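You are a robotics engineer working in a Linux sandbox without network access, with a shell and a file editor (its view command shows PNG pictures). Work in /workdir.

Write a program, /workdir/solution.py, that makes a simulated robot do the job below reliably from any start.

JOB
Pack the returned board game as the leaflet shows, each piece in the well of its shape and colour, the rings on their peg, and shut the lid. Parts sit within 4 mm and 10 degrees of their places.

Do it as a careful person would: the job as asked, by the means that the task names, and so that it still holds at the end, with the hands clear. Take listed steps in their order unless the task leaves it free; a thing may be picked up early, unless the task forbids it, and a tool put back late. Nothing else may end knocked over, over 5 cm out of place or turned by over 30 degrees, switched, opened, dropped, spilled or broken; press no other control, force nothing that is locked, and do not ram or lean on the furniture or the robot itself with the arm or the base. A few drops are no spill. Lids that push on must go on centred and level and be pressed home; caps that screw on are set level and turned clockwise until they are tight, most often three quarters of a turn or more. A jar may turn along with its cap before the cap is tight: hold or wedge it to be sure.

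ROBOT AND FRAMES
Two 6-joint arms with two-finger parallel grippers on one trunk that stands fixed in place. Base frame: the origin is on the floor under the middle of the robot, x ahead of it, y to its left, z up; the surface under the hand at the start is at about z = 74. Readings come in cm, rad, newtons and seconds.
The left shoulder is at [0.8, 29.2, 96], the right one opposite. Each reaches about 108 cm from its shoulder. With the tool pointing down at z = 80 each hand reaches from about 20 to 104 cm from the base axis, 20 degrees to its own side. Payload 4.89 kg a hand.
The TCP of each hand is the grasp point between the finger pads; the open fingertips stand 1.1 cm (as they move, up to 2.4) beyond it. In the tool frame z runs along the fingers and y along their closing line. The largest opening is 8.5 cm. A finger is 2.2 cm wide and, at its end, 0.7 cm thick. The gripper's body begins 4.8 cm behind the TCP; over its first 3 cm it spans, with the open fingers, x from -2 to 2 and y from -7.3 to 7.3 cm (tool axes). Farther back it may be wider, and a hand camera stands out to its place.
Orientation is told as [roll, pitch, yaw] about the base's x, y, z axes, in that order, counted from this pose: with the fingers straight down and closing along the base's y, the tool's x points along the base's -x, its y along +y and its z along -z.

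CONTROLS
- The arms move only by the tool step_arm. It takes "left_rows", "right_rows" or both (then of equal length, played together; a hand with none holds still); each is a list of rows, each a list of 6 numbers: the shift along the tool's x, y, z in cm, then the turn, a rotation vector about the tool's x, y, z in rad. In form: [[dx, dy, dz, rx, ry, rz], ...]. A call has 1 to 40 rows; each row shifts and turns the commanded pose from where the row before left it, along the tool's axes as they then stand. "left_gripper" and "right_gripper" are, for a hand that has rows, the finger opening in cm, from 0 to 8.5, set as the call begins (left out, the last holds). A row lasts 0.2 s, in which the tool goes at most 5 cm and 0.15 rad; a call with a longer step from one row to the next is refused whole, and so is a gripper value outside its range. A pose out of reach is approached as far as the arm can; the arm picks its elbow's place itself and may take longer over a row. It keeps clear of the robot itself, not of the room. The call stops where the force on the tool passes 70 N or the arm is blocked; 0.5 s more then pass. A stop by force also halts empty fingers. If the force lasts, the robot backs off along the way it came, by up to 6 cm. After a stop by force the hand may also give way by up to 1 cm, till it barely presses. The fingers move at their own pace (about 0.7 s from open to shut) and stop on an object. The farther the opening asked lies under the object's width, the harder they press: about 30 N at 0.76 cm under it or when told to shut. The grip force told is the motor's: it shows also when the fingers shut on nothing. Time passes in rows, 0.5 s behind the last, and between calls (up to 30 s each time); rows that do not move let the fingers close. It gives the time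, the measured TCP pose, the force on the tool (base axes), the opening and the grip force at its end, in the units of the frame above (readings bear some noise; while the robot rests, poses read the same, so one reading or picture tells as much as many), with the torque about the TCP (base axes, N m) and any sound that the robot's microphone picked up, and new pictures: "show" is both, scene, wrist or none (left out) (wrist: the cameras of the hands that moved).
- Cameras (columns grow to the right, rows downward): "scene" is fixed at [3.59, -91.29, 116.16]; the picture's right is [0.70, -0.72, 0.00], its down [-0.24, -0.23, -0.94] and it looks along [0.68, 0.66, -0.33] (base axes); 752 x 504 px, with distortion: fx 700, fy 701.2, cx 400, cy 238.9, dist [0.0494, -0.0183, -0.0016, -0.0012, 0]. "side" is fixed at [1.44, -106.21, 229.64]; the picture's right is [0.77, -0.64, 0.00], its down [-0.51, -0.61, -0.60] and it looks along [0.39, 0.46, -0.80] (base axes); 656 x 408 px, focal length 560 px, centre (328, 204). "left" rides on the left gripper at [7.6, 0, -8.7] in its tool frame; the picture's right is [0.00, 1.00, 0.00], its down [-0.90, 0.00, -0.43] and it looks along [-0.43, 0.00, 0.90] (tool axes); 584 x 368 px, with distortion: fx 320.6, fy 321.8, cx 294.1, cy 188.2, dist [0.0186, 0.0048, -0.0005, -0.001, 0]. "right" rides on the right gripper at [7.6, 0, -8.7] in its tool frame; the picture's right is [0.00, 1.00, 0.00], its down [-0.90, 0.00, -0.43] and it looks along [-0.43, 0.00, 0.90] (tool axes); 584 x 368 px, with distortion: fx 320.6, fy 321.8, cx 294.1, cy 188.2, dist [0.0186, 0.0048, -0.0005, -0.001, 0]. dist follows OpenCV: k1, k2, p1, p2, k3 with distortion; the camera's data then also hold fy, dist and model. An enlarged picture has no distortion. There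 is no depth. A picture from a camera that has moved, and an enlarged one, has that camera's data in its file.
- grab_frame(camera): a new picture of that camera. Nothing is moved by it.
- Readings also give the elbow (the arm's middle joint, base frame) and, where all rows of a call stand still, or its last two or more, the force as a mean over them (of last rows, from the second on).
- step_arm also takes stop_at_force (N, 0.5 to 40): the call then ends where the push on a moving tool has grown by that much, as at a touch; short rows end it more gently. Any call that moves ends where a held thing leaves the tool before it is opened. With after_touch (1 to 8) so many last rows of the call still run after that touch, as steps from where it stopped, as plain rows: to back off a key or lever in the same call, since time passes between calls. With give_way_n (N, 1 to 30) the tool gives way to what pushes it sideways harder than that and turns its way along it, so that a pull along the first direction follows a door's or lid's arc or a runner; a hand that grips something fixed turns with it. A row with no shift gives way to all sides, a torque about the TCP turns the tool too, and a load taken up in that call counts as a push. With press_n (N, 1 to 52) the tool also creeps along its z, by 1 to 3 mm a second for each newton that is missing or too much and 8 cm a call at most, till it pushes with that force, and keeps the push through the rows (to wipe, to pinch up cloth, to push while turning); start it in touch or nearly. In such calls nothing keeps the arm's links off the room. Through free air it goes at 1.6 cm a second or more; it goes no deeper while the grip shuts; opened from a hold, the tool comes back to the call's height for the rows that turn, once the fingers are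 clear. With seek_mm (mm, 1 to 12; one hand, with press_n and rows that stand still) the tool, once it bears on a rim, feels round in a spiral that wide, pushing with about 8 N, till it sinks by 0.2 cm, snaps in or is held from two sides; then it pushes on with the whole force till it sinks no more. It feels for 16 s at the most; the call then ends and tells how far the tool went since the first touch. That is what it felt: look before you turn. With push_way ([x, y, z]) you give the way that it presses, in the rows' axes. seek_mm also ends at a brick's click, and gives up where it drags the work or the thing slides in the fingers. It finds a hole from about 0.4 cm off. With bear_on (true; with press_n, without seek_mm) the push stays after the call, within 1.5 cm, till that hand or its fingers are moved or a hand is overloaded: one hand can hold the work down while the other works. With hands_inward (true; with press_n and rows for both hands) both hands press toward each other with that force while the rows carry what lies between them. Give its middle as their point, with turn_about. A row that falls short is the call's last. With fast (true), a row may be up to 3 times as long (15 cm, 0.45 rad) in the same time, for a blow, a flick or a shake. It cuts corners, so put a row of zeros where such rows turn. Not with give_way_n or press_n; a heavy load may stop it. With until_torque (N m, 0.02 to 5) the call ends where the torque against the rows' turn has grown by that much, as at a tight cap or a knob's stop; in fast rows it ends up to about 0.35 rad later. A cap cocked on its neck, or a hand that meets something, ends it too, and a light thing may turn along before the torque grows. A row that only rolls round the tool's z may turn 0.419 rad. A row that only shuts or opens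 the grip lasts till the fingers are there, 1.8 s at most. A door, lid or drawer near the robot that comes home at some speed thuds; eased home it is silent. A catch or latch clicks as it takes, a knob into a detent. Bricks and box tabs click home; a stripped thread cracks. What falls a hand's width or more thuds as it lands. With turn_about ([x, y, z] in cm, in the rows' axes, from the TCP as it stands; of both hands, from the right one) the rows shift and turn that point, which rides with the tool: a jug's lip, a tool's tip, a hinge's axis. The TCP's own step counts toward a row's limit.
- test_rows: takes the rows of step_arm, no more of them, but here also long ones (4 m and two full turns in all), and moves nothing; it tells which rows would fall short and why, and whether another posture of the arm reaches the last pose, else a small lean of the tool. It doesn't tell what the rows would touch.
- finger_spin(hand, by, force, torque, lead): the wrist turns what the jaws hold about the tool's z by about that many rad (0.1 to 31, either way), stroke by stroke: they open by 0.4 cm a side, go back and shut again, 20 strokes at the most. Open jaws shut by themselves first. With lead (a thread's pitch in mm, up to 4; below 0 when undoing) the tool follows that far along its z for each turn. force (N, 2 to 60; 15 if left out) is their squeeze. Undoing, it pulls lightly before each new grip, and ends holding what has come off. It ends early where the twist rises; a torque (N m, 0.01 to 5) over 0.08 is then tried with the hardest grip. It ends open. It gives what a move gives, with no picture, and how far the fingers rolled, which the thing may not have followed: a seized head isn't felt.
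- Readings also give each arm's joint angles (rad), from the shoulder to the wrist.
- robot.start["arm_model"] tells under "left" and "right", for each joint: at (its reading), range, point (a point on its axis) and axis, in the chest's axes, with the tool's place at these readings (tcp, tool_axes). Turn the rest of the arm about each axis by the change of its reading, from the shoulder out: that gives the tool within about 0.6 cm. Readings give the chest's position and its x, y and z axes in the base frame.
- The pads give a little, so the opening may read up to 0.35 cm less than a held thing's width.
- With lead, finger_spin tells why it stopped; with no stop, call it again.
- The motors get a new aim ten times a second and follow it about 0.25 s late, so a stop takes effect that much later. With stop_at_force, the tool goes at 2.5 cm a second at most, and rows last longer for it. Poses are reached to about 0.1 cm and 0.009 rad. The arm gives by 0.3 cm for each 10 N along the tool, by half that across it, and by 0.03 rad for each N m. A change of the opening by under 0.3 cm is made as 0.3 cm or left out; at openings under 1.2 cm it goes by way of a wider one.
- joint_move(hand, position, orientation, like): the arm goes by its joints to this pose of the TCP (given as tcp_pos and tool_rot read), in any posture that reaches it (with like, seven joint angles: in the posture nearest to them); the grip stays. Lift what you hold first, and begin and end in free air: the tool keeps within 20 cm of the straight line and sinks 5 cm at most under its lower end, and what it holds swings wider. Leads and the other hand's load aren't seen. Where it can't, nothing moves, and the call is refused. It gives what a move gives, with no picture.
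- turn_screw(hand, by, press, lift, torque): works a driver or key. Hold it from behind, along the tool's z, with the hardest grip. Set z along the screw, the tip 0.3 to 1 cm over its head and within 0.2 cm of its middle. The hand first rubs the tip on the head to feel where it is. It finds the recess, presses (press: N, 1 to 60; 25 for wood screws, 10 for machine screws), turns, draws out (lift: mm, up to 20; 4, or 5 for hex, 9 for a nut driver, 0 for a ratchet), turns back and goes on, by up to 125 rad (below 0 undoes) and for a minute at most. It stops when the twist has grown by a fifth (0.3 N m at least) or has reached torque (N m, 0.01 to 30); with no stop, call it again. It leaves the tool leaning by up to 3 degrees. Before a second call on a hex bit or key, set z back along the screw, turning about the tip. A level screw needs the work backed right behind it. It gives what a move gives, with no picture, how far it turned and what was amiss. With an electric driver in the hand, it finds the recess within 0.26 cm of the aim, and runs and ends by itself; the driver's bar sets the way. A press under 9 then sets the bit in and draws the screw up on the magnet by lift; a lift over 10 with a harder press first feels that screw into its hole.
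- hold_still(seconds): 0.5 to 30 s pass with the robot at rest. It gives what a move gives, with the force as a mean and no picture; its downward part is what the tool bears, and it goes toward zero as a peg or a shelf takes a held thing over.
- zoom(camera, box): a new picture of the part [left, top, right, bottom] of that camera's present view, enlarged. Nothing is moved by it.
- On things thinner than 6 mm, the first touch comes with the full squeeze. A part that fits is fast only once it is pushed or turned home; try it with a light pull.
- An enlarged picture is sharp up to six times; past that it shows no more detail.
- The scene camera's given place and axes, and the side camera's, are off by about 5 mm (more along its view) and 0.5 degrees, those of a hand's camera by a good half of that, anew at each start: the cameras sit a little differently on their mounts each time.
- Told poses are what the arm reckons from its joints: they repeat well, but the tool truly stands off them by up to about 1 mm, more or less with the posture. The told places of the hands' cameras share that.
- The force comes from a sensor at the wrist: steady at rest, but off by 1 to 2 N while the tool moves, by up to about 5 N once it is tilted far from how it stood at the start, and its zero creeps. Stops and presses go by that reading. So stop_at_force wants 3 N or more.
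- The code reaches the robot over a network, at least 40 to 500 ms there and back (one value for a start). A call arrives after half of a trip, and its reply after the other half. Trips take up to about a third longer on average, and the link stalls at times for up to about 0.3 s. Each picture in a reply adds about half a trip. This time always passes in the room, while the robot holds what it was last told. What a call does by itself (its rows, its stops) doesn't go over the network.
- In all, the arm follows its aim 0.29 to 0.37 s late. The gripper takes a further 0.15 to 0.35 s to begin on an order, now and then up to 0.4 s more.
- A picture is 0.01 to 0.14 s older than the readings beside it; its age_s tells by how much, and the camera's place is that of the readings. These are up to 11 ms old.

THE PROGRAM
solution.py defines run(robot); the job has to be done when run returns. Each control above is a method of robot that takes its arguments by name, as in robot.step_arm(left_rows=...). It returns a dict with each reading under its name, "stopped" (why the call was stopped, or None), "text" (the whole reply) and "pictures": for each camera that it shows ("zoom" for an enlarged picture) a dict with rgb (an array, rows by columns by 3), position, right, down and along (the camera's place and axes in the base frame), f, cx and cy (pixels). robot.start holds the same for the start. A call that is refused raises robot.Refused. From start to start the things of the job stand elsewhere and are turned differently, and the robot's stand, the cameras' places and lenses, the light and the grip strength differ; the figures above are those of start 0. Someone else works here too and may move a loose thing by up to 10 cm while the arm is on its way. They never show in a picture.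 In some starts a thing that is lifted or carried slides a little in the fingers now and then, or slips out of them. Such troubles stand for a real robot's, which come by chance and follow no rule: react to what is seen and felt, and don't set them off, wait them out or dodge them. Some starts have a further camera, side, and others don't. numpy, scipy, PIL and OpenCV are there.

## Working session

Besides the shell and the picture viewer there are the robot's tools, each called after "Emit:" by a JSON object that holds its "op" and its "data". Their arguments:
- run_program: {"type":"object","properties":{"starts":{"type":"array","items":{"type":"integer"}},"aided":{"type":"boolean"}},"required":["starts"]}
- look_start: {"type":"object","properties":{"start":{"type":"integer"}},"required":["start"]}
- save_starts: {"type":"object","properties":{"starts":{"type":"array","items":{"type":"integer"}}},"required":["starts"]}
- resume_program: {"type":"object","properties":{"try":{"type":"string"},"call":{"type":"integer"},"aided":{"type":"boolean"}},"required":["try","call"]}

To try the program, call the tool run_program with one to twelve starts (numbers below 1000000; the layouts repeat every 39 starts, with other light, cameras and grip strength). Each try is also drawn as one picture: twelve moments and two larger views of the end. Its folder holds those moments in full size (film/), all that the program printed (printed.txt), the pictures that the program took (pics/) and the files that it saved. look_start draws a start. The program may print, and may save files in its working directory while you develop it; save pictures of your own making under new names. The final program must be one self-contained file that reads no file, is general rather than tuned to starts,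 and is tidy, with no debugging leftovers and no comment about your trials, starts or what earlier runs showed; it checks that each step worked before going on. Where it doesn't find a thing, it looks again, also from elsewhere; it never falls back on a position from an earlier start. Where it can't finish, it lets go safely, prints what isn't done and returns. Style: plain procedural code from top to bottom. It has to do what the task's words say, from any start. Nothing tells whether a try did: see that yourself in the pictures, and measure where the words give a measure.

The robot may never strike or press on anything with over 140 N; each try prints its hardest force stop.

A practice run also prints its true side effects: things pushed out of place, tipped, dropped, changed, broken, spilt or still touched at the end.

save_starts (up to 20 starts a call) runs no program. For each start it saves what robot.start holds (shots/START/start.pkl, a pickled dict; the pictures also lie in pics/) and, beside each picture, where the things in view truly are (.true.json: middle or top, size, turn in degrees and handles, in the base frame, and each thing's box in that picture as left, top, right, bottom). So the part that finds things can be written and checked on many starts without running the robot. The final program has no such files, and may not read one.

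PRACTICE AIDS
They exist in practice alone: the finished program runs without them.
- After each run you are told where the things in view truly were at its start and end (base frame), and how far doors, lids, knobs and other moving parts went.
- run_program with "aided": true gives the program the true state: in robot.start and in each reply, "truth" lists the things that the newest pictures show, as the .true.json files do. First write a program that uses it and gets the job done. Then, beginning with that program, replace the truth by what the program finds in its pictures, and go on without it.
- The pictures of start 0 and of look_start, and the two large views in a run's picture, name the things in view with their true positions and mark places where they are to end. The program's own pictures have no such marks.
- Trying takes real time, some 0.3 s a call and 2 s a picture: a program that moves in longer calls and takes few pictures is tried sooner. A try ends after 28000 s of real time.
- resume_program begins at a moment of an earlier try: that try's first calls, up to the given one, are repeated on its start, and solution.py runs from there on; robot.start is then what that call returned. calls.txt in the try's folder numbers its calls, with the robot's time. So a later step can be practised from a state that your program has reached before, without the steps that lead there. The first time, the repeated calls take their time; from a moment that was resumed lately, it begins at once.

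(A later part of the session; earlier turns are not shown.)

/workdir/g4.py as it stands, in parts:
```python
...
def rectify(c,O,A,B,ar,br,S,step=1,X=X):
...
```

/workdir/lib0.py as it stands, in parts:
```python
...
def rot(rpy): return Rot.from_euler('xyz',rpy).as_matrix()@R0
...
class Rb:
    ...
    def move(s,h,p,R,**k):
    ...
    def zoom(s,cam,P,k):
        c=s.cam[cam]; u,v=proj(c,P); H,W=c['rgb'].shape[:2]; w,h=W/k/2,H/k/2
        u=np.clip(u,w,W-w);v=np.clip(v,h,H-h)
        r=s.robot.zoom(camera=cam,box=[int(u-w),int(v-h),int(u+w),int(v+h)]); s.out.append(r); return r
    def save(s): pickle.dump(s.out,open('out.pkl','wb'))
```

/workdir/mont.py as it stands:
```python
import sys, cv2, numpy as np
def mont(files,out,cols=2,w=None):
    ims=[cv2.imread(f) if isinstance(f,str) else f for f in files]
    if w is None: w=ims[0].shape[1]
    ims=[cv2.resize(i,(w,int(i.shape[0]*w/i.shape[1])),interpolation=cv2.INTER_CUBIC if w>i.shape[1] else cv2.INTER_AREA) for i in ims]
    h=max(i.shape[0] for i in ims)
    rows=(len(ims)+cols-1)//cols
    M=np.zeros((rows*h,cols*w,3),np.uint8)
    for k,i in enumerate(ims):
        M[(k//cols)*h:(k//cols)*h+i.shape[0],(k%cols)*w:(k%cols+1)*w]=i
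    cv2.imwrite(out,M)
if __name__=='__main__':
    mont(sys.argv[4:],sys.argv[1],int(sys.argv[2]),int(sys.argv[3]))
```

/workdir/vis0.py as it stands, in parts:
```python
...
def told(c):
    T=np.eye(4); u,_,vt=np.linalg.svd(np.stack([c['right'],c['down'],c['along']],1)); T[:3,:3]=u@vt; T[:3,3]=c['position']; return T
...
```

View /workdir/v/a.png

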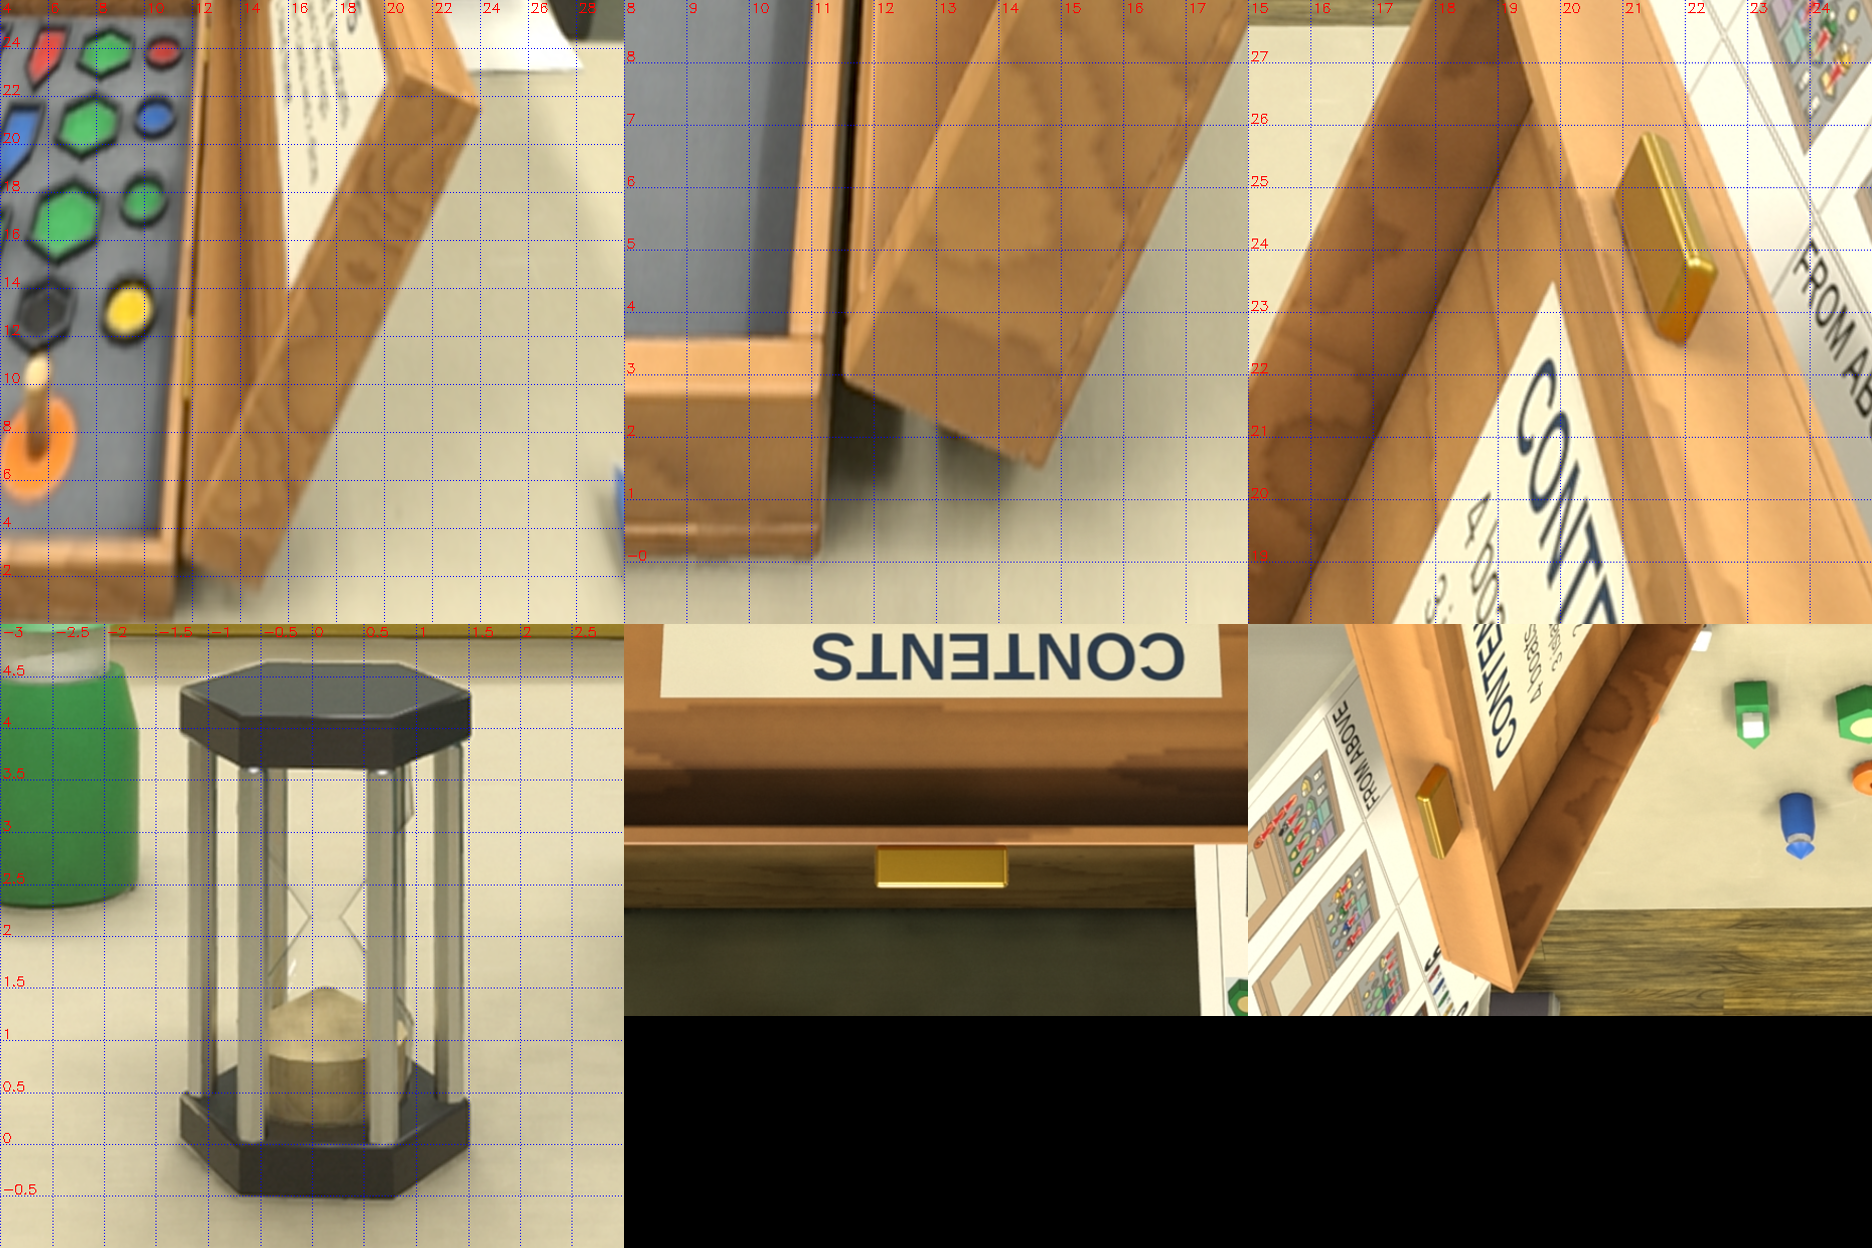

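```bash
cd /workdir; cat lib0.py > solution.py; cat >> solution.py <<'E'
def run(robot):
    b=Rb(robot)
    b.move('left',[45,45,108.],rot([0,0,0]))
    z=np.array([0.2,0.85,-0.5]); z/=np.linalg.norm(z); x=np.array([0,0,1.]); x-=z*(x@z); x/=np.linalg.norm(x)
    R=np.stack([x,np.cross(z,x),z],1)
    def at(a,s=14,t=5.0,y=-31.6):
        a=np.radians(a); return np.array([82.9-s*np.cos(a)+t*np.sin(a),y,76.7+s*np.sin(a)+t*np.cos(a)])
    b.move('right',[70,-45,108],rot([0,0,1.3]),right_gripper=0)
    b.move('right',[80,-45,100],R)
    b.move('right',at(120,y=-38),R)
    b.move('right',at(120),R)
    for a in list(range(115,0,-5))+[2,0,-2]:
        print('angle',a)
        r=b.move('right',at(a),R,show='scene' if a%15==0 else 'none')
        print([l for l in r['text'].split('\n') if 'sound' in l or 'hear' in l])
        if np.linalg.norm(r['right_wrist_force'])>30: break
        if a in (90,60,30):
            r=b.move('right',at(a+6),R,show='scene')
    b.move('right',at(20),R,show='scene')
    b.save()
E
```

```text
(no output)
```

Emit:
{"op": "run_program", "data": {"starts": [0]}}

```text
start 0: the program ran to its end; ended at 61 s after 35 calls; force stops 0; side effects: none; picture: runs/006_start0/film.png
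truly, at the start (base frame, cm): wooden game case middle [71.5, -15.0, 76.2], turned -90.0 degrees; purple card pack middle [61.4, 21.5, 76.1], turned 69.0 degrees; teal card pack middle [78.1, -55.4, 76.1], turned 179.0 degrees; white die middle [84.0, 6.4, 74.9], turned -100.0 degrees; white die middle [70.0, 6.5, 74.9], turned -115.0 degrees; red boat middle [55.5, 4.1, 75.3], turned -101.0 degrees; blue boat middle [103.5, -30.5, 75.3], turned 103.0 degrees; green boat middle [80.3, 16.1, 75.3], turned 93.0 degrees; yellow boat middle [60.6, -61.8, 75.3], turned 124.0 degrees; island tile middle [54.5, -10.8, 74.9], turned -28.0 degrees; island tile middle [64.7, -38.4, 74.9], turned -59.0 degrees; island tile middle [73.3, 16.1, 74.9], turned 96.0 degrees; life ring middle [87.8, 16.2, 74.5], turned -134.0 degrees; life ring middle [71.7, 24.6, 74.5], turned 10.0 degrees; life ring middle [58.3, -45.3, 74.5], turned 139.0 degrees; sand timer middle [74.0, -50.0, 76.2], turned -94.0 degrees
truly, at the end (base frame, cm): wooden game case middle [71.5, -14.9, 76.2], turned -90.0 degrees; purple card pack middle [61.4, 21.5, 76.1], turned 69.0 degrees; teal card pack middle [78.1, -55.4, 76.1], turned 179.0 degrees; white die middle [84.0, 6.4, 74.9], turned -100.0 degrees; white die middle [70.0, 6.5, 74.9], turned -115.0 degrees; red boat middle [55.5, 4.1, 75.3], turned -101.0 degrees; blue boat middle [103.5, -30.5, 75.3], turned 103.0 degrees; green boat middle [80.3, 16.1, 75.3], turned 93.0 degrees; yellow boat middle [60.6, -61.8, 75.3], turned 124.0 degrees; island tile middle [54.5, -10.8, 74.9], turned -28.0 degrees; island tile middle [64.7, -38.4, 74.9], turned -59.0 degrees; island tile middle [73.3, 16.1, 74.9], turned 96.0 degrees; life ring middle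 [87.8, 16.2, 74.5], turned -134.0 degrees; life ring middle [71.7, 24.6, 74.5], turned 10.0 degrees; life ring middle [58.3, -45.3, 74.5], turned 139.0 degrees; sand timer middle [74.0, -50.0, 76.2], turned -94.0 degrees
6] [0.001, 1.051, -1.801] [-1.0, 1.8, 0.8] 0.0 [-0.337, 0.703, 0.0, 1.506, 2.03, 0.529, 1.363]
[]
right 37.1 None [81.79, -31.59, 91.53] [0.0, 1.051, -1.803] [-1.7, 1.6, 0.6] 0.0 [-0.328, 0.731, 0.0, 1.449, 2.012, 0.527, 1.377]
angle 55
right 38.7 None [78.95, -31.63, 91.09] [0.001, 1.051, -1.801] [-1.8, 1.6, 0.2] 0.0 [-0.342, 0.681, 0.0, 1.55, 2.042, 0.531, 1.351]
[]
angle 50
right 40.1 None [77.71, -31.59, 90.58] [-0.005, 1.044, -1.808] [-0.8, 1.6, 0.6] 0.0 [-0.347, 0.663, 0.0, 1.592, 2.058, 0.539, 1.346]
['heard: thud']
angle 45
right 41.6 None [76.57, -31.62, 90.21] [0.004, 1.051, -1.8] [-0.9, 1.7, 0.1] 0.0 [-0.354, 0.648, 0.0, 1.635, 2.075, 0.532, 1.328]
[]
angle 40
right 43.1 None [75.37, -31.61, 89.47] [0.004, 1.051, -1.8] [-0.4, 2.0, 0.6] 0.0 [-0.361, 0.637, 0.0, 1.677, 2.094, 0.534, 1.316]
[]
angle 35
right 44.6 None [74.26, -31.56, 88.85] [0.003, 1.051, -1.791] [-1.1, 1.7, 0.2] 0.0 [-0.367, 0.628, 0.0, 1.707, 2.093, 0.538, 1.29]
[]
angle 30
right 46.0 None [73.33, -31.62, 88.05] [-0.011, 1.056, -1.814] [-0.9, 1.9, 0.4] 0.0 [-0.374, 0.625, 0.0, 1.744, 2.119, 0.534, 1.29]
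[]
right 47.6 None [74.55, -31.57, 88.95] [0.003, 1.051, -1.799] [-1.5, 1.4, 0.5] 0.0 [-0.365, 0.63, 0.0, 1.705, 2.108, 0.534, 1.307]
angle 25
right 49.2 None [72.29, -31.61, 87.15] [0.003, 1.051, -1.799] [-1.1, 1.9, 0.5] 0.0 [-0.379, 0.62, 0.0, 1.782, 2.154, 0.538, 1.281]
[]
angle 20
right 50.6 None [71.44, -31.65, 86.13] [-0.005, 1.044, -1.808] [-0.5, 1.8, 0.5] 0.0 [-0.384, 0.621, 0.0, 1.808, 2.173, 0.546, 1.276]
[]
angle 15
right 52.1 None [70.66, -31.59, 85.2] [0.004, 1.051, -1.8] [-1.3, 2.1, 0.8] 0.0 [-0.389, 0.627, 0.0, 1.838, 2.199, 0.541, 1.262]
[]
angle 10
right 53.6 None [70.02, -31.55, 84.1] [0.004, 1.051, -1.8] [-1.0, 1.5, 1.0] 0.0 [-0.393, 0.637, 0.0, 1.859, 2.225, 0.541, 1.255]
[]
angle 5
right 55.1 None [69.36, -31.65, 82.81] [-0.004, 1.053, -1.801] [-1.3, 1.9, 0.6] 0.0 [-0.398, 0.653, 0.0, 1.874, 2.238, 0.545, 1.237]
[]
angle 2
right 56.5 None [69.19, -31.58, 82.5] [0.007, 1.06, -1.794] [1.3, 2.0, 8.3] 0.0 [-0.4, 0.66, 0.0, 1.885, 2.253, 0.536, 1.234]
[]
angle 0
right 58.0 None [69.16, -31.59, 82.46] [0.017, 1.068, -1.789] [3.6, 6.3, 28.4] 0.0 [-0.403, 0.663, 0.0, 1.888, 2.26, 0.527, 1.229]
[]
angle -2
right 59.5 None [69.12, -31.6, 82.44] [0.042, 1.075, -1.775] [12.1, 10.6, 59.2] 0.0 [-0.405, 0.665, 0.0, 1.899, 2.285, 0.517, 1.232]
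[]
right 61.2 None [70.84, -31.45, 83.81] [-0.058, 0.996, -1.841] [-1.1, 2.1, 0.5] 0.0 [-0.374, 0.648, 0.0, 1.813, 2.203, 0.595, 1.3]
```

```bash
cd /workdir; grep -v '^\[\]' runs/006_start0/printed.txt | cut -c1-90 | head -40;  python3 mont.py v/a.png 4 480 $(ls runs/006_start0/pics/*scene.png | head -12)
```

```text
left 3.2 None [45.01, 44.99, 107.97] [0.0, 0.0, 0.0] [-0.1, 0.0, -0.2] 8.52 [-0.426, -0.29
right 6.4 None [70.04, -45.05, 107.99] [0.005, -0.002, 1.302] [0.1, 0.1, 0.2] 0.0 [-0.26, 
right 12.2 None [79.93, -45.03, 100.05] [0.0, 1.05, -1.803] [-1.3, 1.5, 0.8] 0.0 [-0.511, 
right 14.7 None [94.36, -38.06, 86.3] [0.002, 1.05, -1.801] [-1.5, 1.7, 0.6] 0.0 [-0.353, 
right 16.3 None [94.21, -31.55, 86.34] [0.002, 1.05, -1.801] [-1.2, 1.5, 0.7] 0.0 [-0.279,
angle 115
right 17.8 None [93.38, -31.63, 87.29] [0.002, 1.05, -1.801] [1.0, 0.7, -0.4] 0.0 [-0.283,
angle 110
right 19.2 None [92.35, -31.66, 88.08] [0.002, 1.05, -1.801] [0.1, 0.8, -0.1] 0.0 [-0.288,
angle 105
right 20.6 None [91.33, -31.58, 88.98] [0.002, 1.052, -1.801] [0.2, 0.4, -0.6] 0.0 [-0.29,
angle 100
right 22.2 None [90.26, -31.59, 89.56] [0.002, 1.05, -1.801] [-0.6, 0.7, 0.1] 0.0 [-0.293,
angle 95
right 23.7 None [89.12, -31.63, 90.26] [0.002, 1.05, -1.801] [-0.8, 1.4, 0.4] 0.0 [-0.298,
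angle 90
right 25.1 None [87.88, -31.59, 90.68] [0.002, 1.051, -1.792] [-0.9, 2.1, -0.1] 0.0 [-0.30
right 26.7 None [89.33, -31.62, 90.15] [-0.014, 1.056, -1.815] [-1.0, 1.5, 0.4] 0.0 [-0.29
angle 85
right 28.2 None [86.71, -31.52, 91.02] [0.001, 1.051, -1.801] [-1.0, 2.0, 0.7] 0.0 [-0.307
angle 80
right 29.7 None [85.36, -31.66, 91.34] [0.001, 1.051, -1.801] [-1.1, 2.2, 0.5] 0.0 [-0.314
angle 75
right 31.1 None [84.11, -31.55, 91.57] [0.001, 1.051, -1.801] [-0.8, 1.7, 0.5] 0.0 [-0.318
angle 70
right 32.7 None [82.77, -31.61, 91.54] [0.001, 1.051, -1.803] [-1.0, 1.5, 0.6] 0.0 [-0.325
angle 65
right 34.1 None [81.6, -31.6, 91.55] [0.001, 1.051, -1.801] [-0.9, 1.3, 0.6] 0.0 [-0.33, 0
angle 60
right 35.6 None [80.2, -31.63, 91.26] [0.001, 1.051, -1.801] [-1.0, 1.8, 0.8] 0.0 [-0.337,
right 37.1 None [81.79, -31.59, 91.53] [0.0, 1.051, -1.803] [-1.7, 1.6, 0.6] 0.0 [-0.328, 
angle 55
right 38.7 None [78.95, -31.63, 91.09] [0.001, 1.051, -1.801] [-1.8, 1.6, 0.2] 0.0 [-0.342
angle 50
right 40.1 None [77.71, -31.59, 90.58] [-0.005, 1.044, -1.808] [-0.8, 1.6, 0.6] 0.0 [-0.34
['heard: thud']
angle 45
right 41.6 None [76.57, -31.62, 90.21] [0.004, 1.051, -1.8] [-0.9, 1.7, 0.1] 0.0 [-0.354, 
angle 40
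right 43.1 None [75.37, -31.61, 89.47] [0.004, 1.051, -1.8] [-0.4, 2.0, 0.6] 0.0 [-0.361, 
```

View /workdir/v/a.png

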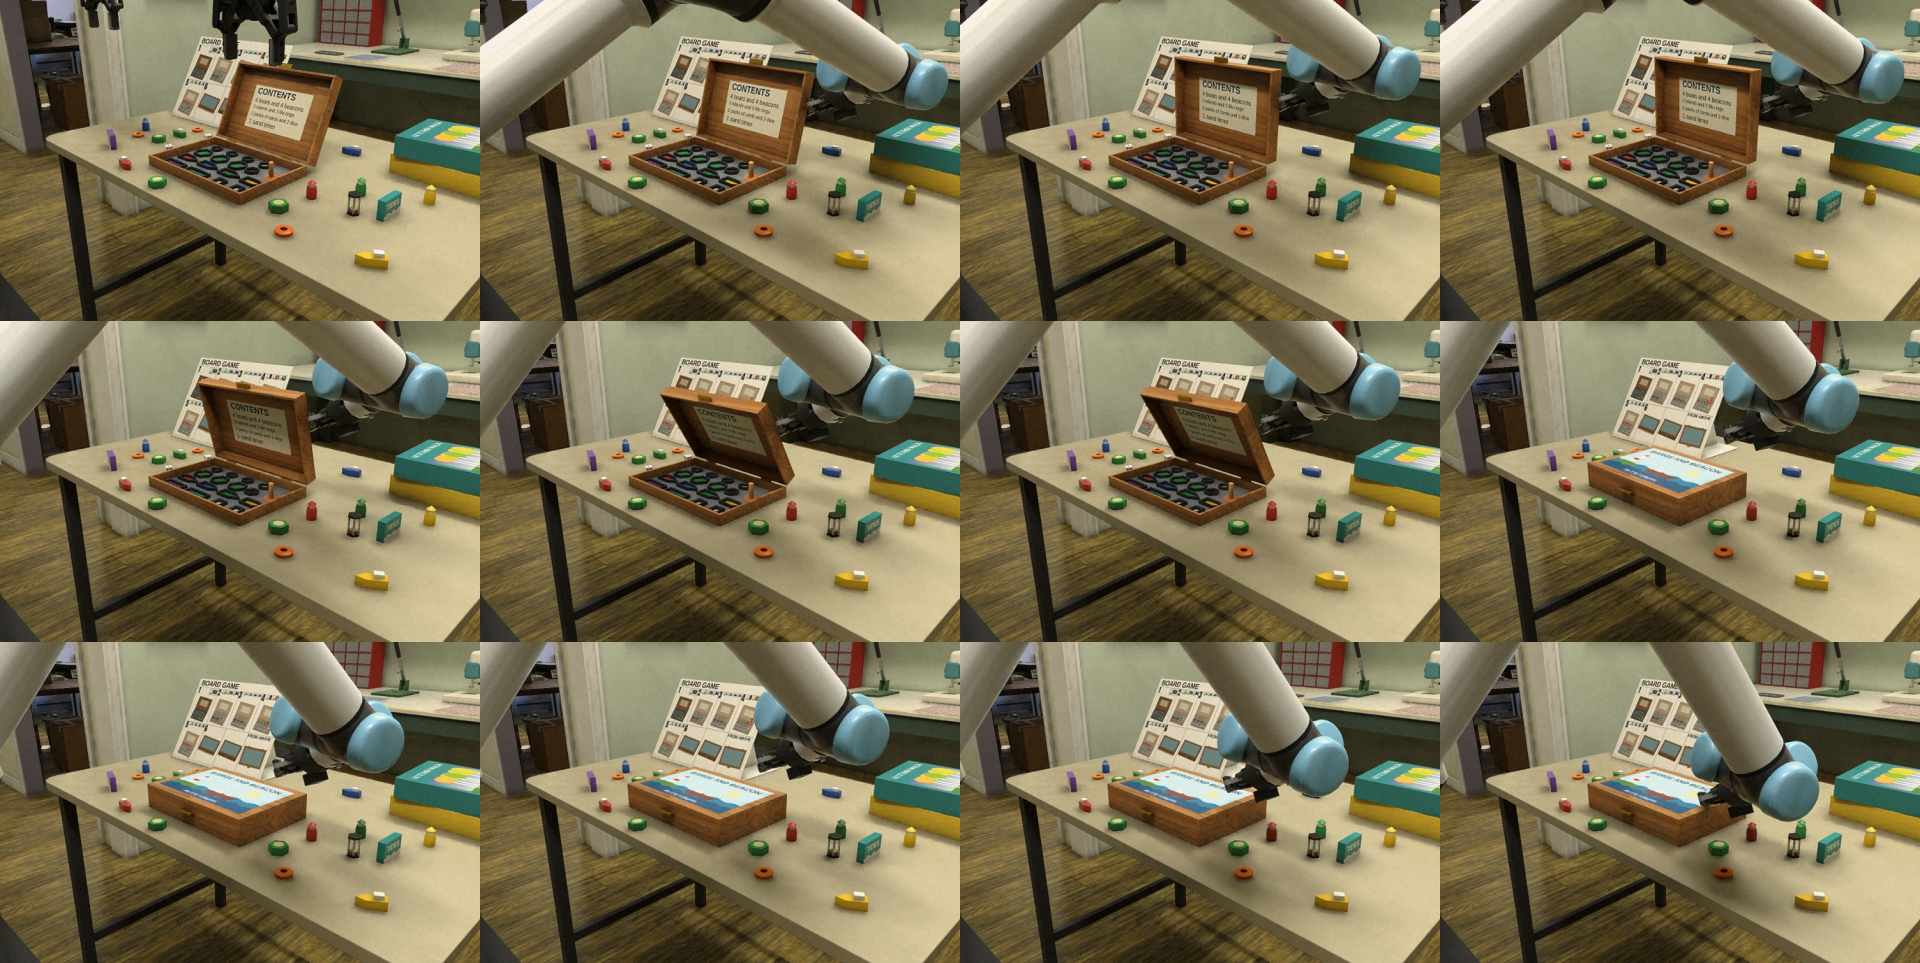

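```bash
cd /workdir; cat > truth.py <<'E'
import json,glob,numpy as np
def truth(s):
    T={}
    for f in glob.glob(f'/workdir/shots/{s}/pics/*.true.json'):
        for t in json.load(open(f))['things']:
            T[(t['name'],tuple(t['centre']))]=t
    return list(T.values())
if __name__=='__main__':
  mind=[]
  for s in range(39):
    T=truth(s); c=[t for t in T if 'case' in t['name']][0]; a=np.radians(c['yaw']); R=np.array([[np.cos(a),np.sin(a)],[-np.sin(a),np.cos(a)]])
    out=[]
    for t in T:
        if t is c: continue
        p=np.array(t['centre'][:2]); u,v=R@(p-c['centre'][:2]); d=min(np.hypot(*(p-[6,42])),np.hypot(*(p-[6,-42])))
        if (abs(u)<21 and v>9) or d>92: out.append(f"{t['name'].split()[-1]} u{u:.0f} v{v:.1f} d{d:.0f}")
        mind.append((max(abs(u)-16.6,abs(v)-11.1),t['name']))
    print(s,c['yaw'],'; '.join(out))
  print(sorted(mind)[:5])
E
python3 truth.py
```

```text
0 -90.0 boat u16 v32.0 d98
1 -6.0 pack u-11 v59.5 d60; die u-1 v33.7 d69; die u7 v21.0 d80; boat u10 v44.7 d79; boat u-7 v32.4 d64; boat u24 v1.9 d94; tile u-18 v35.6 d52; tile u7 v53.7 d77; ring u-19 v50.1 d51; ring u-13 v44.3 d57
2 180.0 pack u-3 v30.6 d70; boat u-25 v3.6 d99; boat u-1 v41.7 d67; tile u-6 v50.9 d73; ring u16 v37.4 d50; timer u1 v17.3 d70
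3 -94.0 boat u12 v27.2 d99
4 -91.0 timer u16 v20.8 d90
5 -84.0 
6 -93.0 
7 -89.0 ring u-12 v17.9 d92; ring u15 v19.5 d90
8 -90.0 
9 -175.0 pack u14 v35.6 d63; boat u-3 v37.2 d80; tile u7 v26.3 d69; ring u0 v56.1 d80; timer u7 v47.0 d71
10 -90.0 
11 175.0 pack u1 v-17.5 d94; pack u4 v47.3 d79; boat u4 v30.6 d79; boat u-8 v42.0 d90; tile u-14 v18.7 d98; ring u-3 v51.4 d87; timer u4 v38.7 d78
12 -90.0 
13 -95.0 
14 -98.0 ring u22 v22.3 d92
15 -90.0 
16 -106.0 
17 -91.0 die u-12 v19.4 d89; ring u2 v16.6 d91
18 -83.0 die u-16 v25.8 d97
19 -84.0 
20 -82.0 boat u-21 v18.2 d85
21 -89.0 boat u14 v21.5 d96
22 -87.0 boat u-19 v18.2 d92; timer u21 v22.6 d97
23 -86.0 tile u25 v27.6 d106
24 -92.0 die u-16 v19.2 d91; boat u12 v23.5 d95
25 -92.0 
26 -89.0 
27 -92.0 pack u25 v13.5 d92; ring u35 v18.8 d96
28 -91.0 ring u20 v27.6 d98
29 -103.0 
30 -90.0 boat u-6 v19.2 d93
31 -94.0 
32 -91.0 
33 -90.0 tile u13 v19.8 d101
34 91.0 
35 -95.0 boat u-14 v18.3 d91
36 -90.0 
37 -90.0 
38 88.0 die u15 v21.6 d65; tile u5 v18.2 d71
[(np.float64(2.808296016764535), 'white die'), (np.float64(2.8999999999999986), 'white die'), (np.float64(3.100000000000003), 'blue boat'), (np.float64(3.4667635288769567), 'white die'), (np.float64(3.7713249659999395), 'white die')]
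```

```bash
cd /workdir; cat lib0.py > solution.py; cat >> solution.py <<'E'
def run(robot):
    b=Rb(robot)
    def view(h,C,yaw,pitch,dist,zs=(),show='wrist'):
        R=rot([0,pitch,yaw]); ax=R@np.array([-0.43,0,0.903]); cam=np.array(C)-ax*dist; p=cam-R@np.array([7.6,0,-8.7])
        b.move(h,p,R,show=show)
        for Q,k in zs: b.zoom(h,Q,k)
    view('left',[100,20,85],0,-0.5,55)
    view('left',[95,30,80],0.6,-0.5,55)
    view('left',[70,60,80],1.2,-0.5,55)
    b.move('left',[45,45,108.],rot([0,0,0]))
    view('right',[100,-50,76],0,-0.3,55)
    view('right',[100,-55,76],-0.6,-0.2,50)
    ring=[58.3,-45.3,74.5];boat=[60.6,-61.8,75.3];isl=[64.7,-38.4,75];bea=[73.8,-40.0,76];tim=[74,-50,76.2];pack=[78.1,-55.4,76]
    zs=[(ring,5),(boat,5),(isl,5),(bea,5),(tim,5),(pack,4)]
    view('right',[66,-50,75],0,0,27,zs)
    view('right',[66,-50,75],0,-0.6,30,zs+[([75.5,-26.6,76],5)])
    b.move('right',[60,-55,95],rot([0,0,0]))
    view('right',[66,-50,75],1.3,-0.35,32,zs+[([75.5,-26.6,76],6)])
    view('right',[66,-50,75],2.2,0,30,zs)
    b.move('right',[60,-55,95],rot([0,0,0]))
    view('right',[66,-50,75],-0.8,-0.1,30,zs)
    b.move('right',[55,-30,105],rot([0,0,0]))
    b.move('right',[55,0,105],rot([0,0,0]))
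    view('right',[68,6.5,75],0,-0.1,24,[([70,6.5,75],6),([55.5,4.1,75.3],4)])
    view('right',[66,6.5,75],0.7,-0.5,28,[([70,6.5,75],6),([55.5,4.1,75.3],4)])
    b.save()
E
```

```text
(no output)
```

Emit:
{"op": "run_program", "data": {"starts": [0]}}

```text
start 0: the program ran to its end; ended at 59 s after 53 calls; force stops 0; side effects: none; picture: runs/007_start0/film.png
truly, at the start (base frame, cm): wooden game case middle [71.5, -15.0, 76.2], turned -90.0 degrees; purple card pack middle [61.4, 21.5, 76.1], turned 69.0 degrees; teal card pack middle [78.1, -55.4, 76.1], turned 179.0 degrees; white die middle [84.0, 6.4, 74.9], turned -100.0 degrees; white die middle [70.0, 6.5, 74.9], turned -115.0 degrees; red boat middle [55.5, 4.1, 75.3], turned -101.0 degrees; blue boat middle [103.5, -30.5, 75.3], turned 103.0 degrees; green boat middle [80.3, 16.1, 75.3], turned 93.0 degrees; yellow boat middle [60.6, -61.8, 75.3], turned 124.0 degrees; island tile middle [54.5, -10.8, 74.9], turned -28.0 degrees; island tile middle [64.7, -38.4, 74.9], turned -59.0 degrees; island tile middle [73.3, 16.1, 74.9], turned 96.0 degrees; life ring middle [87.8, 16.2, 74.5], turned -134.0 degrees; life ring middle [71.7, 24.6, 74.5], turned 10.0 degrees; life ring middle [58.3, -45.3, 74.5], turned 139.0 degrees; sand timer middle [74.0, -50.0, 76.2], turned -94.0 degrees
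truly, at the end (base frame, cm): wooden game case middle [71.5, -15.0, 76.2], turned -90.0 degrees; purple card pack middle [61.4, 21.5, 76.1], turned 69.0 degrees; teal card pack middle [78.1, -55.4, 76.1], turned 179.0 degrees; white die middle [84.0, 6.4, 74.9], turned -100.0 degrees; white die middle [70.0, 6.5, 74.9], turned -115.0 degrees; red boat middle [55.5, 4.1, 75.3], turned -101.0 degrees; blue boat middle [103.5, -30.5, 75.3], turned 103.0 degrees; green boat middle [80.3, 16.1, 75.3], turned 93.0 degrees; yellow boat middle [60.6, -61.8, 75.3], turned 124.0 degrees; island tile middle [54.5, -10.8, 74.9], turned -28.0 degrees; island tile middle [64.7, -38.4, 74.9], turned -59.0 degrees; island tile middle [73.3, 16.1, 74.9], turned 96.0 degrees; life ring middle [87.8, 16.2, 74.5], turned -134.0 degrees; life ring middle [71.7, 24.6, 74.5], turned 10.0 degrees; life ring middle [58.3, -45.3, 74.5], turned 139.0 degrees; sand timer middle [74.0, -50.0, 76.2], turned -94.0 degrees
left 2.2 None [66.22, 20.0, 113.3] [0.002, -0.503, -0.003] [-0.6, 0.0, -0.7] 8.52 [0.173, 0.106, 0.0, 1.682, 2.286, 1.655, 0.148]
left 4.5 None [67.18, 10.92, 108.24] [0.0, -0.499, 0.6] [-0.2, -0.2, 0.2] 8.52 [0.419, 0.354, 0.0, 1.452, 2.084, 1.99, 0.96]
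left 6.9 None [57.72, 28.57, 108.19] [0.0, -0.501, 1.203] [-0.3, -0.1, 1.3] 8.52 [0.218, 0.089, 0.0, 1.733, 1.901, 2.065, 1.401]
left 10.3 None [45.0, 44.96, 108.06] [-0.005, 0.003, 0.0] [-0.1, -0.1, 0.1] 8.52 [-0.428, -0.288, 0.0, 1.972, 1.679, 1.569, -0.428]
right 12.7 None [72.56, -50.05, 110.37] [0.0, -0.3, 0.002] [0.4, 0.0, -0.7] 8.52 [-0.361, 0.241, 0.0, 1.497, 2.019, 1.466, -0.347]
right 15.1 None [82.75, -43.2, 108.99] [0.002, -0.204, -0.604] [-0.2, -0.4, -0.7] 8.52 [-0.164, 0.557, 0.0, 1.045, 1.787, 1.656, 0.431]
right 18.0 None [61.87, -50.03, 90.76] [0.003, 0.004, 0.0] [-0.2, -0.1, 0.4] 8.52 [-0.384, 0.293, 0.0, 1.862, 2.152, 1.569, -0.384]
right 22.5 None [51.32, -49.94, 87.25] [-0.003, -0.6, 0.004] [0.5, -0.2, -1.8] 8.52 [-0.668, 0.113, 0.0, 2.604, 3.211, 1.215, -0.579]
right 27.4 None [59.97, -55.06, 94.98] [0.002, 0.0, 0.002] [-0.6, -0.2, -0.1] 8.52 [-0.482, 0.218, 0.0, 1.838, 2.056, 1.569, -0.483]
right 30.7 None [62.58, -62.26, 91.83] [0.003, -0.349, 1.298] [-0.1, 0.8, 0.3] 8.52 [-0.7, 0.382, 0.0, 1.703, 1.932, 1.255, -2.023]
right 36.0 None [69.11, -54.27, 93.48] [-0.002, 0.0, 2.198] [0.1, -0.6, 0.0] 8.52 [-0.403, 0.426, 0.0, 1.595, 2.021, 1.569, -2.601]
right 42.7 None [60.0, -54.98, 94.99] [-0.005, 0.002, -0.002] [0.1, -0.2, 0.3] 8.52 [-0.476, 0.22, 0.0, 1.836, 2.056, 1.576, -0.475]
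right 45.2 None [61.06, -44.87, 92.84] [0.004, -0.1, -0.798] [-0.2, -0.5, 0.0] 8.52 [-0.276, 0.211, 0.0, 1.941, 2.239, 1.618, 0.518]
right 49.9 None [54.98, -29.99, 104.99] [-0.002, 0.002, -0.002] [-0.1, -0.5, -0.2] 8.52 [-0.028, 0.014, 0.0, 1.796, 1.808, 1.573, -0.026]
right 52.7 None [54.99, -0.02, 105.05] [-0.002, 0.002, -0.002] [-0.1, -0.3, -0.1] 8.52 [0.499, 0.349, 0.0, 1.393, 1.738, 1.571, 0.501]
right 55.2 None [64.1, 6.56, 87.66] [0.005, -0.1, 0.0] [0.0, -0.2, -0.2] 8.52 [0.532, 0.705, 0.0, 1.33, 2.124, 1.616, 0.531]
right 58.5 None [56.9, -1.15, 87.41] [-0.007, -0.501, 0.7] [0.3, 1.0, -0.6] 8.52 [0.422, 0.445, 0.0, 2.011, 2.943, 1.445, -0.246]
```

```bash
cd /workdir; python3 - <<'E'
import pickle,cv2,numpy as np
from mont import mont
o=pickle.load(open('runs/007_start0/out.pkl','rb'))
V=[c for r in o for c in r['pictures'].values()]
pickle.dump(V,open('views1.pkl','wb'))
print([i for i,c in enumerate(V) if 'dist' in c],len(V))
mont([np.ascontiguousarray(V[i]['rgb'][...,::-1]) for i in (0,1,2,3,4,13,14,16,19)],'v/a.png',3,584)
E
```

```text
[0, 1, 2, 3, 4, 5, 12, 20, 28, 35, 42, 45] 48
```

View /workdir/v/a.png

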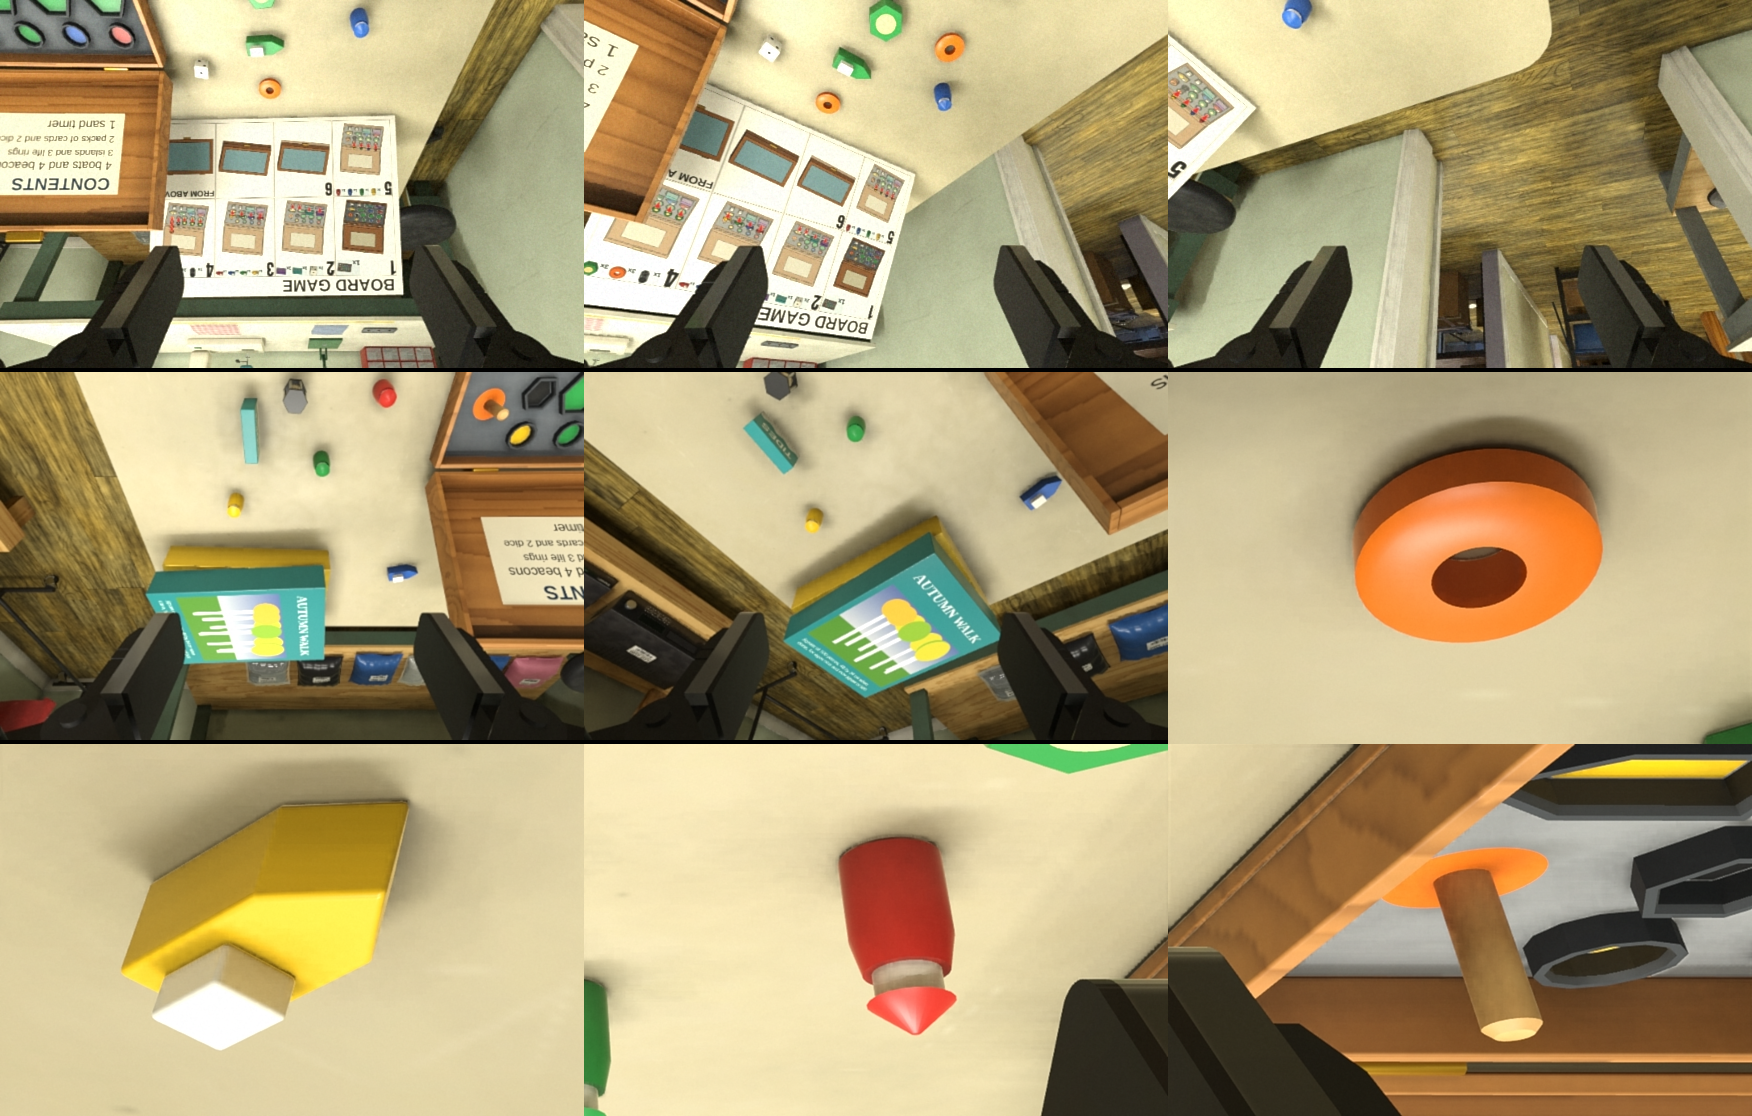

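```bash
cd /workdir; cat > g5.py <<'E'
import pickle
from vis0 import *
from g4 import X,rectify
from mont import mont
np.set_printoptions(precision=2,suppress=True)
V=pickle.load(open('views1.pkl','rb'))
def ray(i,u,v):
    c=V[i];K=np.array([[c['f'],0,c['cx']],[0,c.get('fy',c['f']),c['cy']],[0,0,1]])
    q=cv2.undistortPoints(np.array([[[u,v]]],float),K,np.array(c.get('dist',np.zeros(5))))[0,0]
    T=told(c)@X; d=T[:3,:3]@[q[0],q[1],1]; return T[:3,3],d/np.linalg.norm(d)
def tri(*obs):
    A=0;b=0
    for o in obs:
        p,d=ray(*o);M=np.eye(3)-np.outer(d,d);A=A+M;b=b+M@p
    return np.linalg.solve(A,b)
def onz(o,z):
    p,d=ray(*o);return p+d*(z-p[2])/d[2]
print('leaf bot',tri((0,395,116),(1,331,173),(2,88,108)),onz((0,395,116),74),onz((0,170,119),74))
t=tri((0,404,294),(1,288,340));print('leaf top',t,onz((0,150,297),t[2]))
print('yellow',[onz(o,74) for o in ((3,169,176),(3,328,178),(4,353,145),(4,209,219))])
t=tri((3,148,222),(4,203,265));print('teal',t,tri((3,326,218),(4,343,185)),onz((4,284,324),t[2]))
print('wall',onz((2,242,130),0),onz((2,100,168),0),onz((2,492,55),0))
bea=tri((16,332,290),(9,0,0)) if 0 else None
def red(i):
    im=V[i]['rgb'].astype(int); m=(im[...,0]>1.8*im[...,1]); y,x=np.nonzero(m); return (i,x.mean(),y.mean())
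bea=tri(red(9),red(16),red(24),red(39)); print(bea)
ims=[]
for i,P,ar,br in ((16,(*bea[:2],74),(-3,3),(-1,5)),(13,(58.3,-45.3,74),(-3,3),(-2,4)),(19,(75.5,-26.6,74),(-3,3),(-1,5))):
    c=V[i];d=np.array(P)-c['position']; d[2]=0; d/=np.linalg.norm(d)
    ims.append(rectify(c,P,[d[1],-d[0],0],[0,0,1],ar,br,103,.5))
mont(ims,'v/a.png',3)
E
python3 g5.py
```

```text
leaf bot [93.97 37.67 73.8 ] [93.7  37.61 74.  ] [94.32 -1.82 74.  ]
leaf top [108.41  37.87 100.31] [109.01  -3.78 100.31]
yellow [array([ 98.76, -71.65,  74.  ]), array([ 99.11, -44.28,  74.  ]), array([ 99.47, -44.32,  74.  ]), array([ 98.19, -72.08,  74.  ])]
teal [ 99.85 -72.34  83.2 ] [ 96.13 -45.85  86.21] [120.19 -71.38  83.2 ]
wall [115.38 110.09   0.  ] [200.58 107.76   0.  ] [  9.09 110.09   0.  ]
[ 73.97 -39.77  75.52]
```

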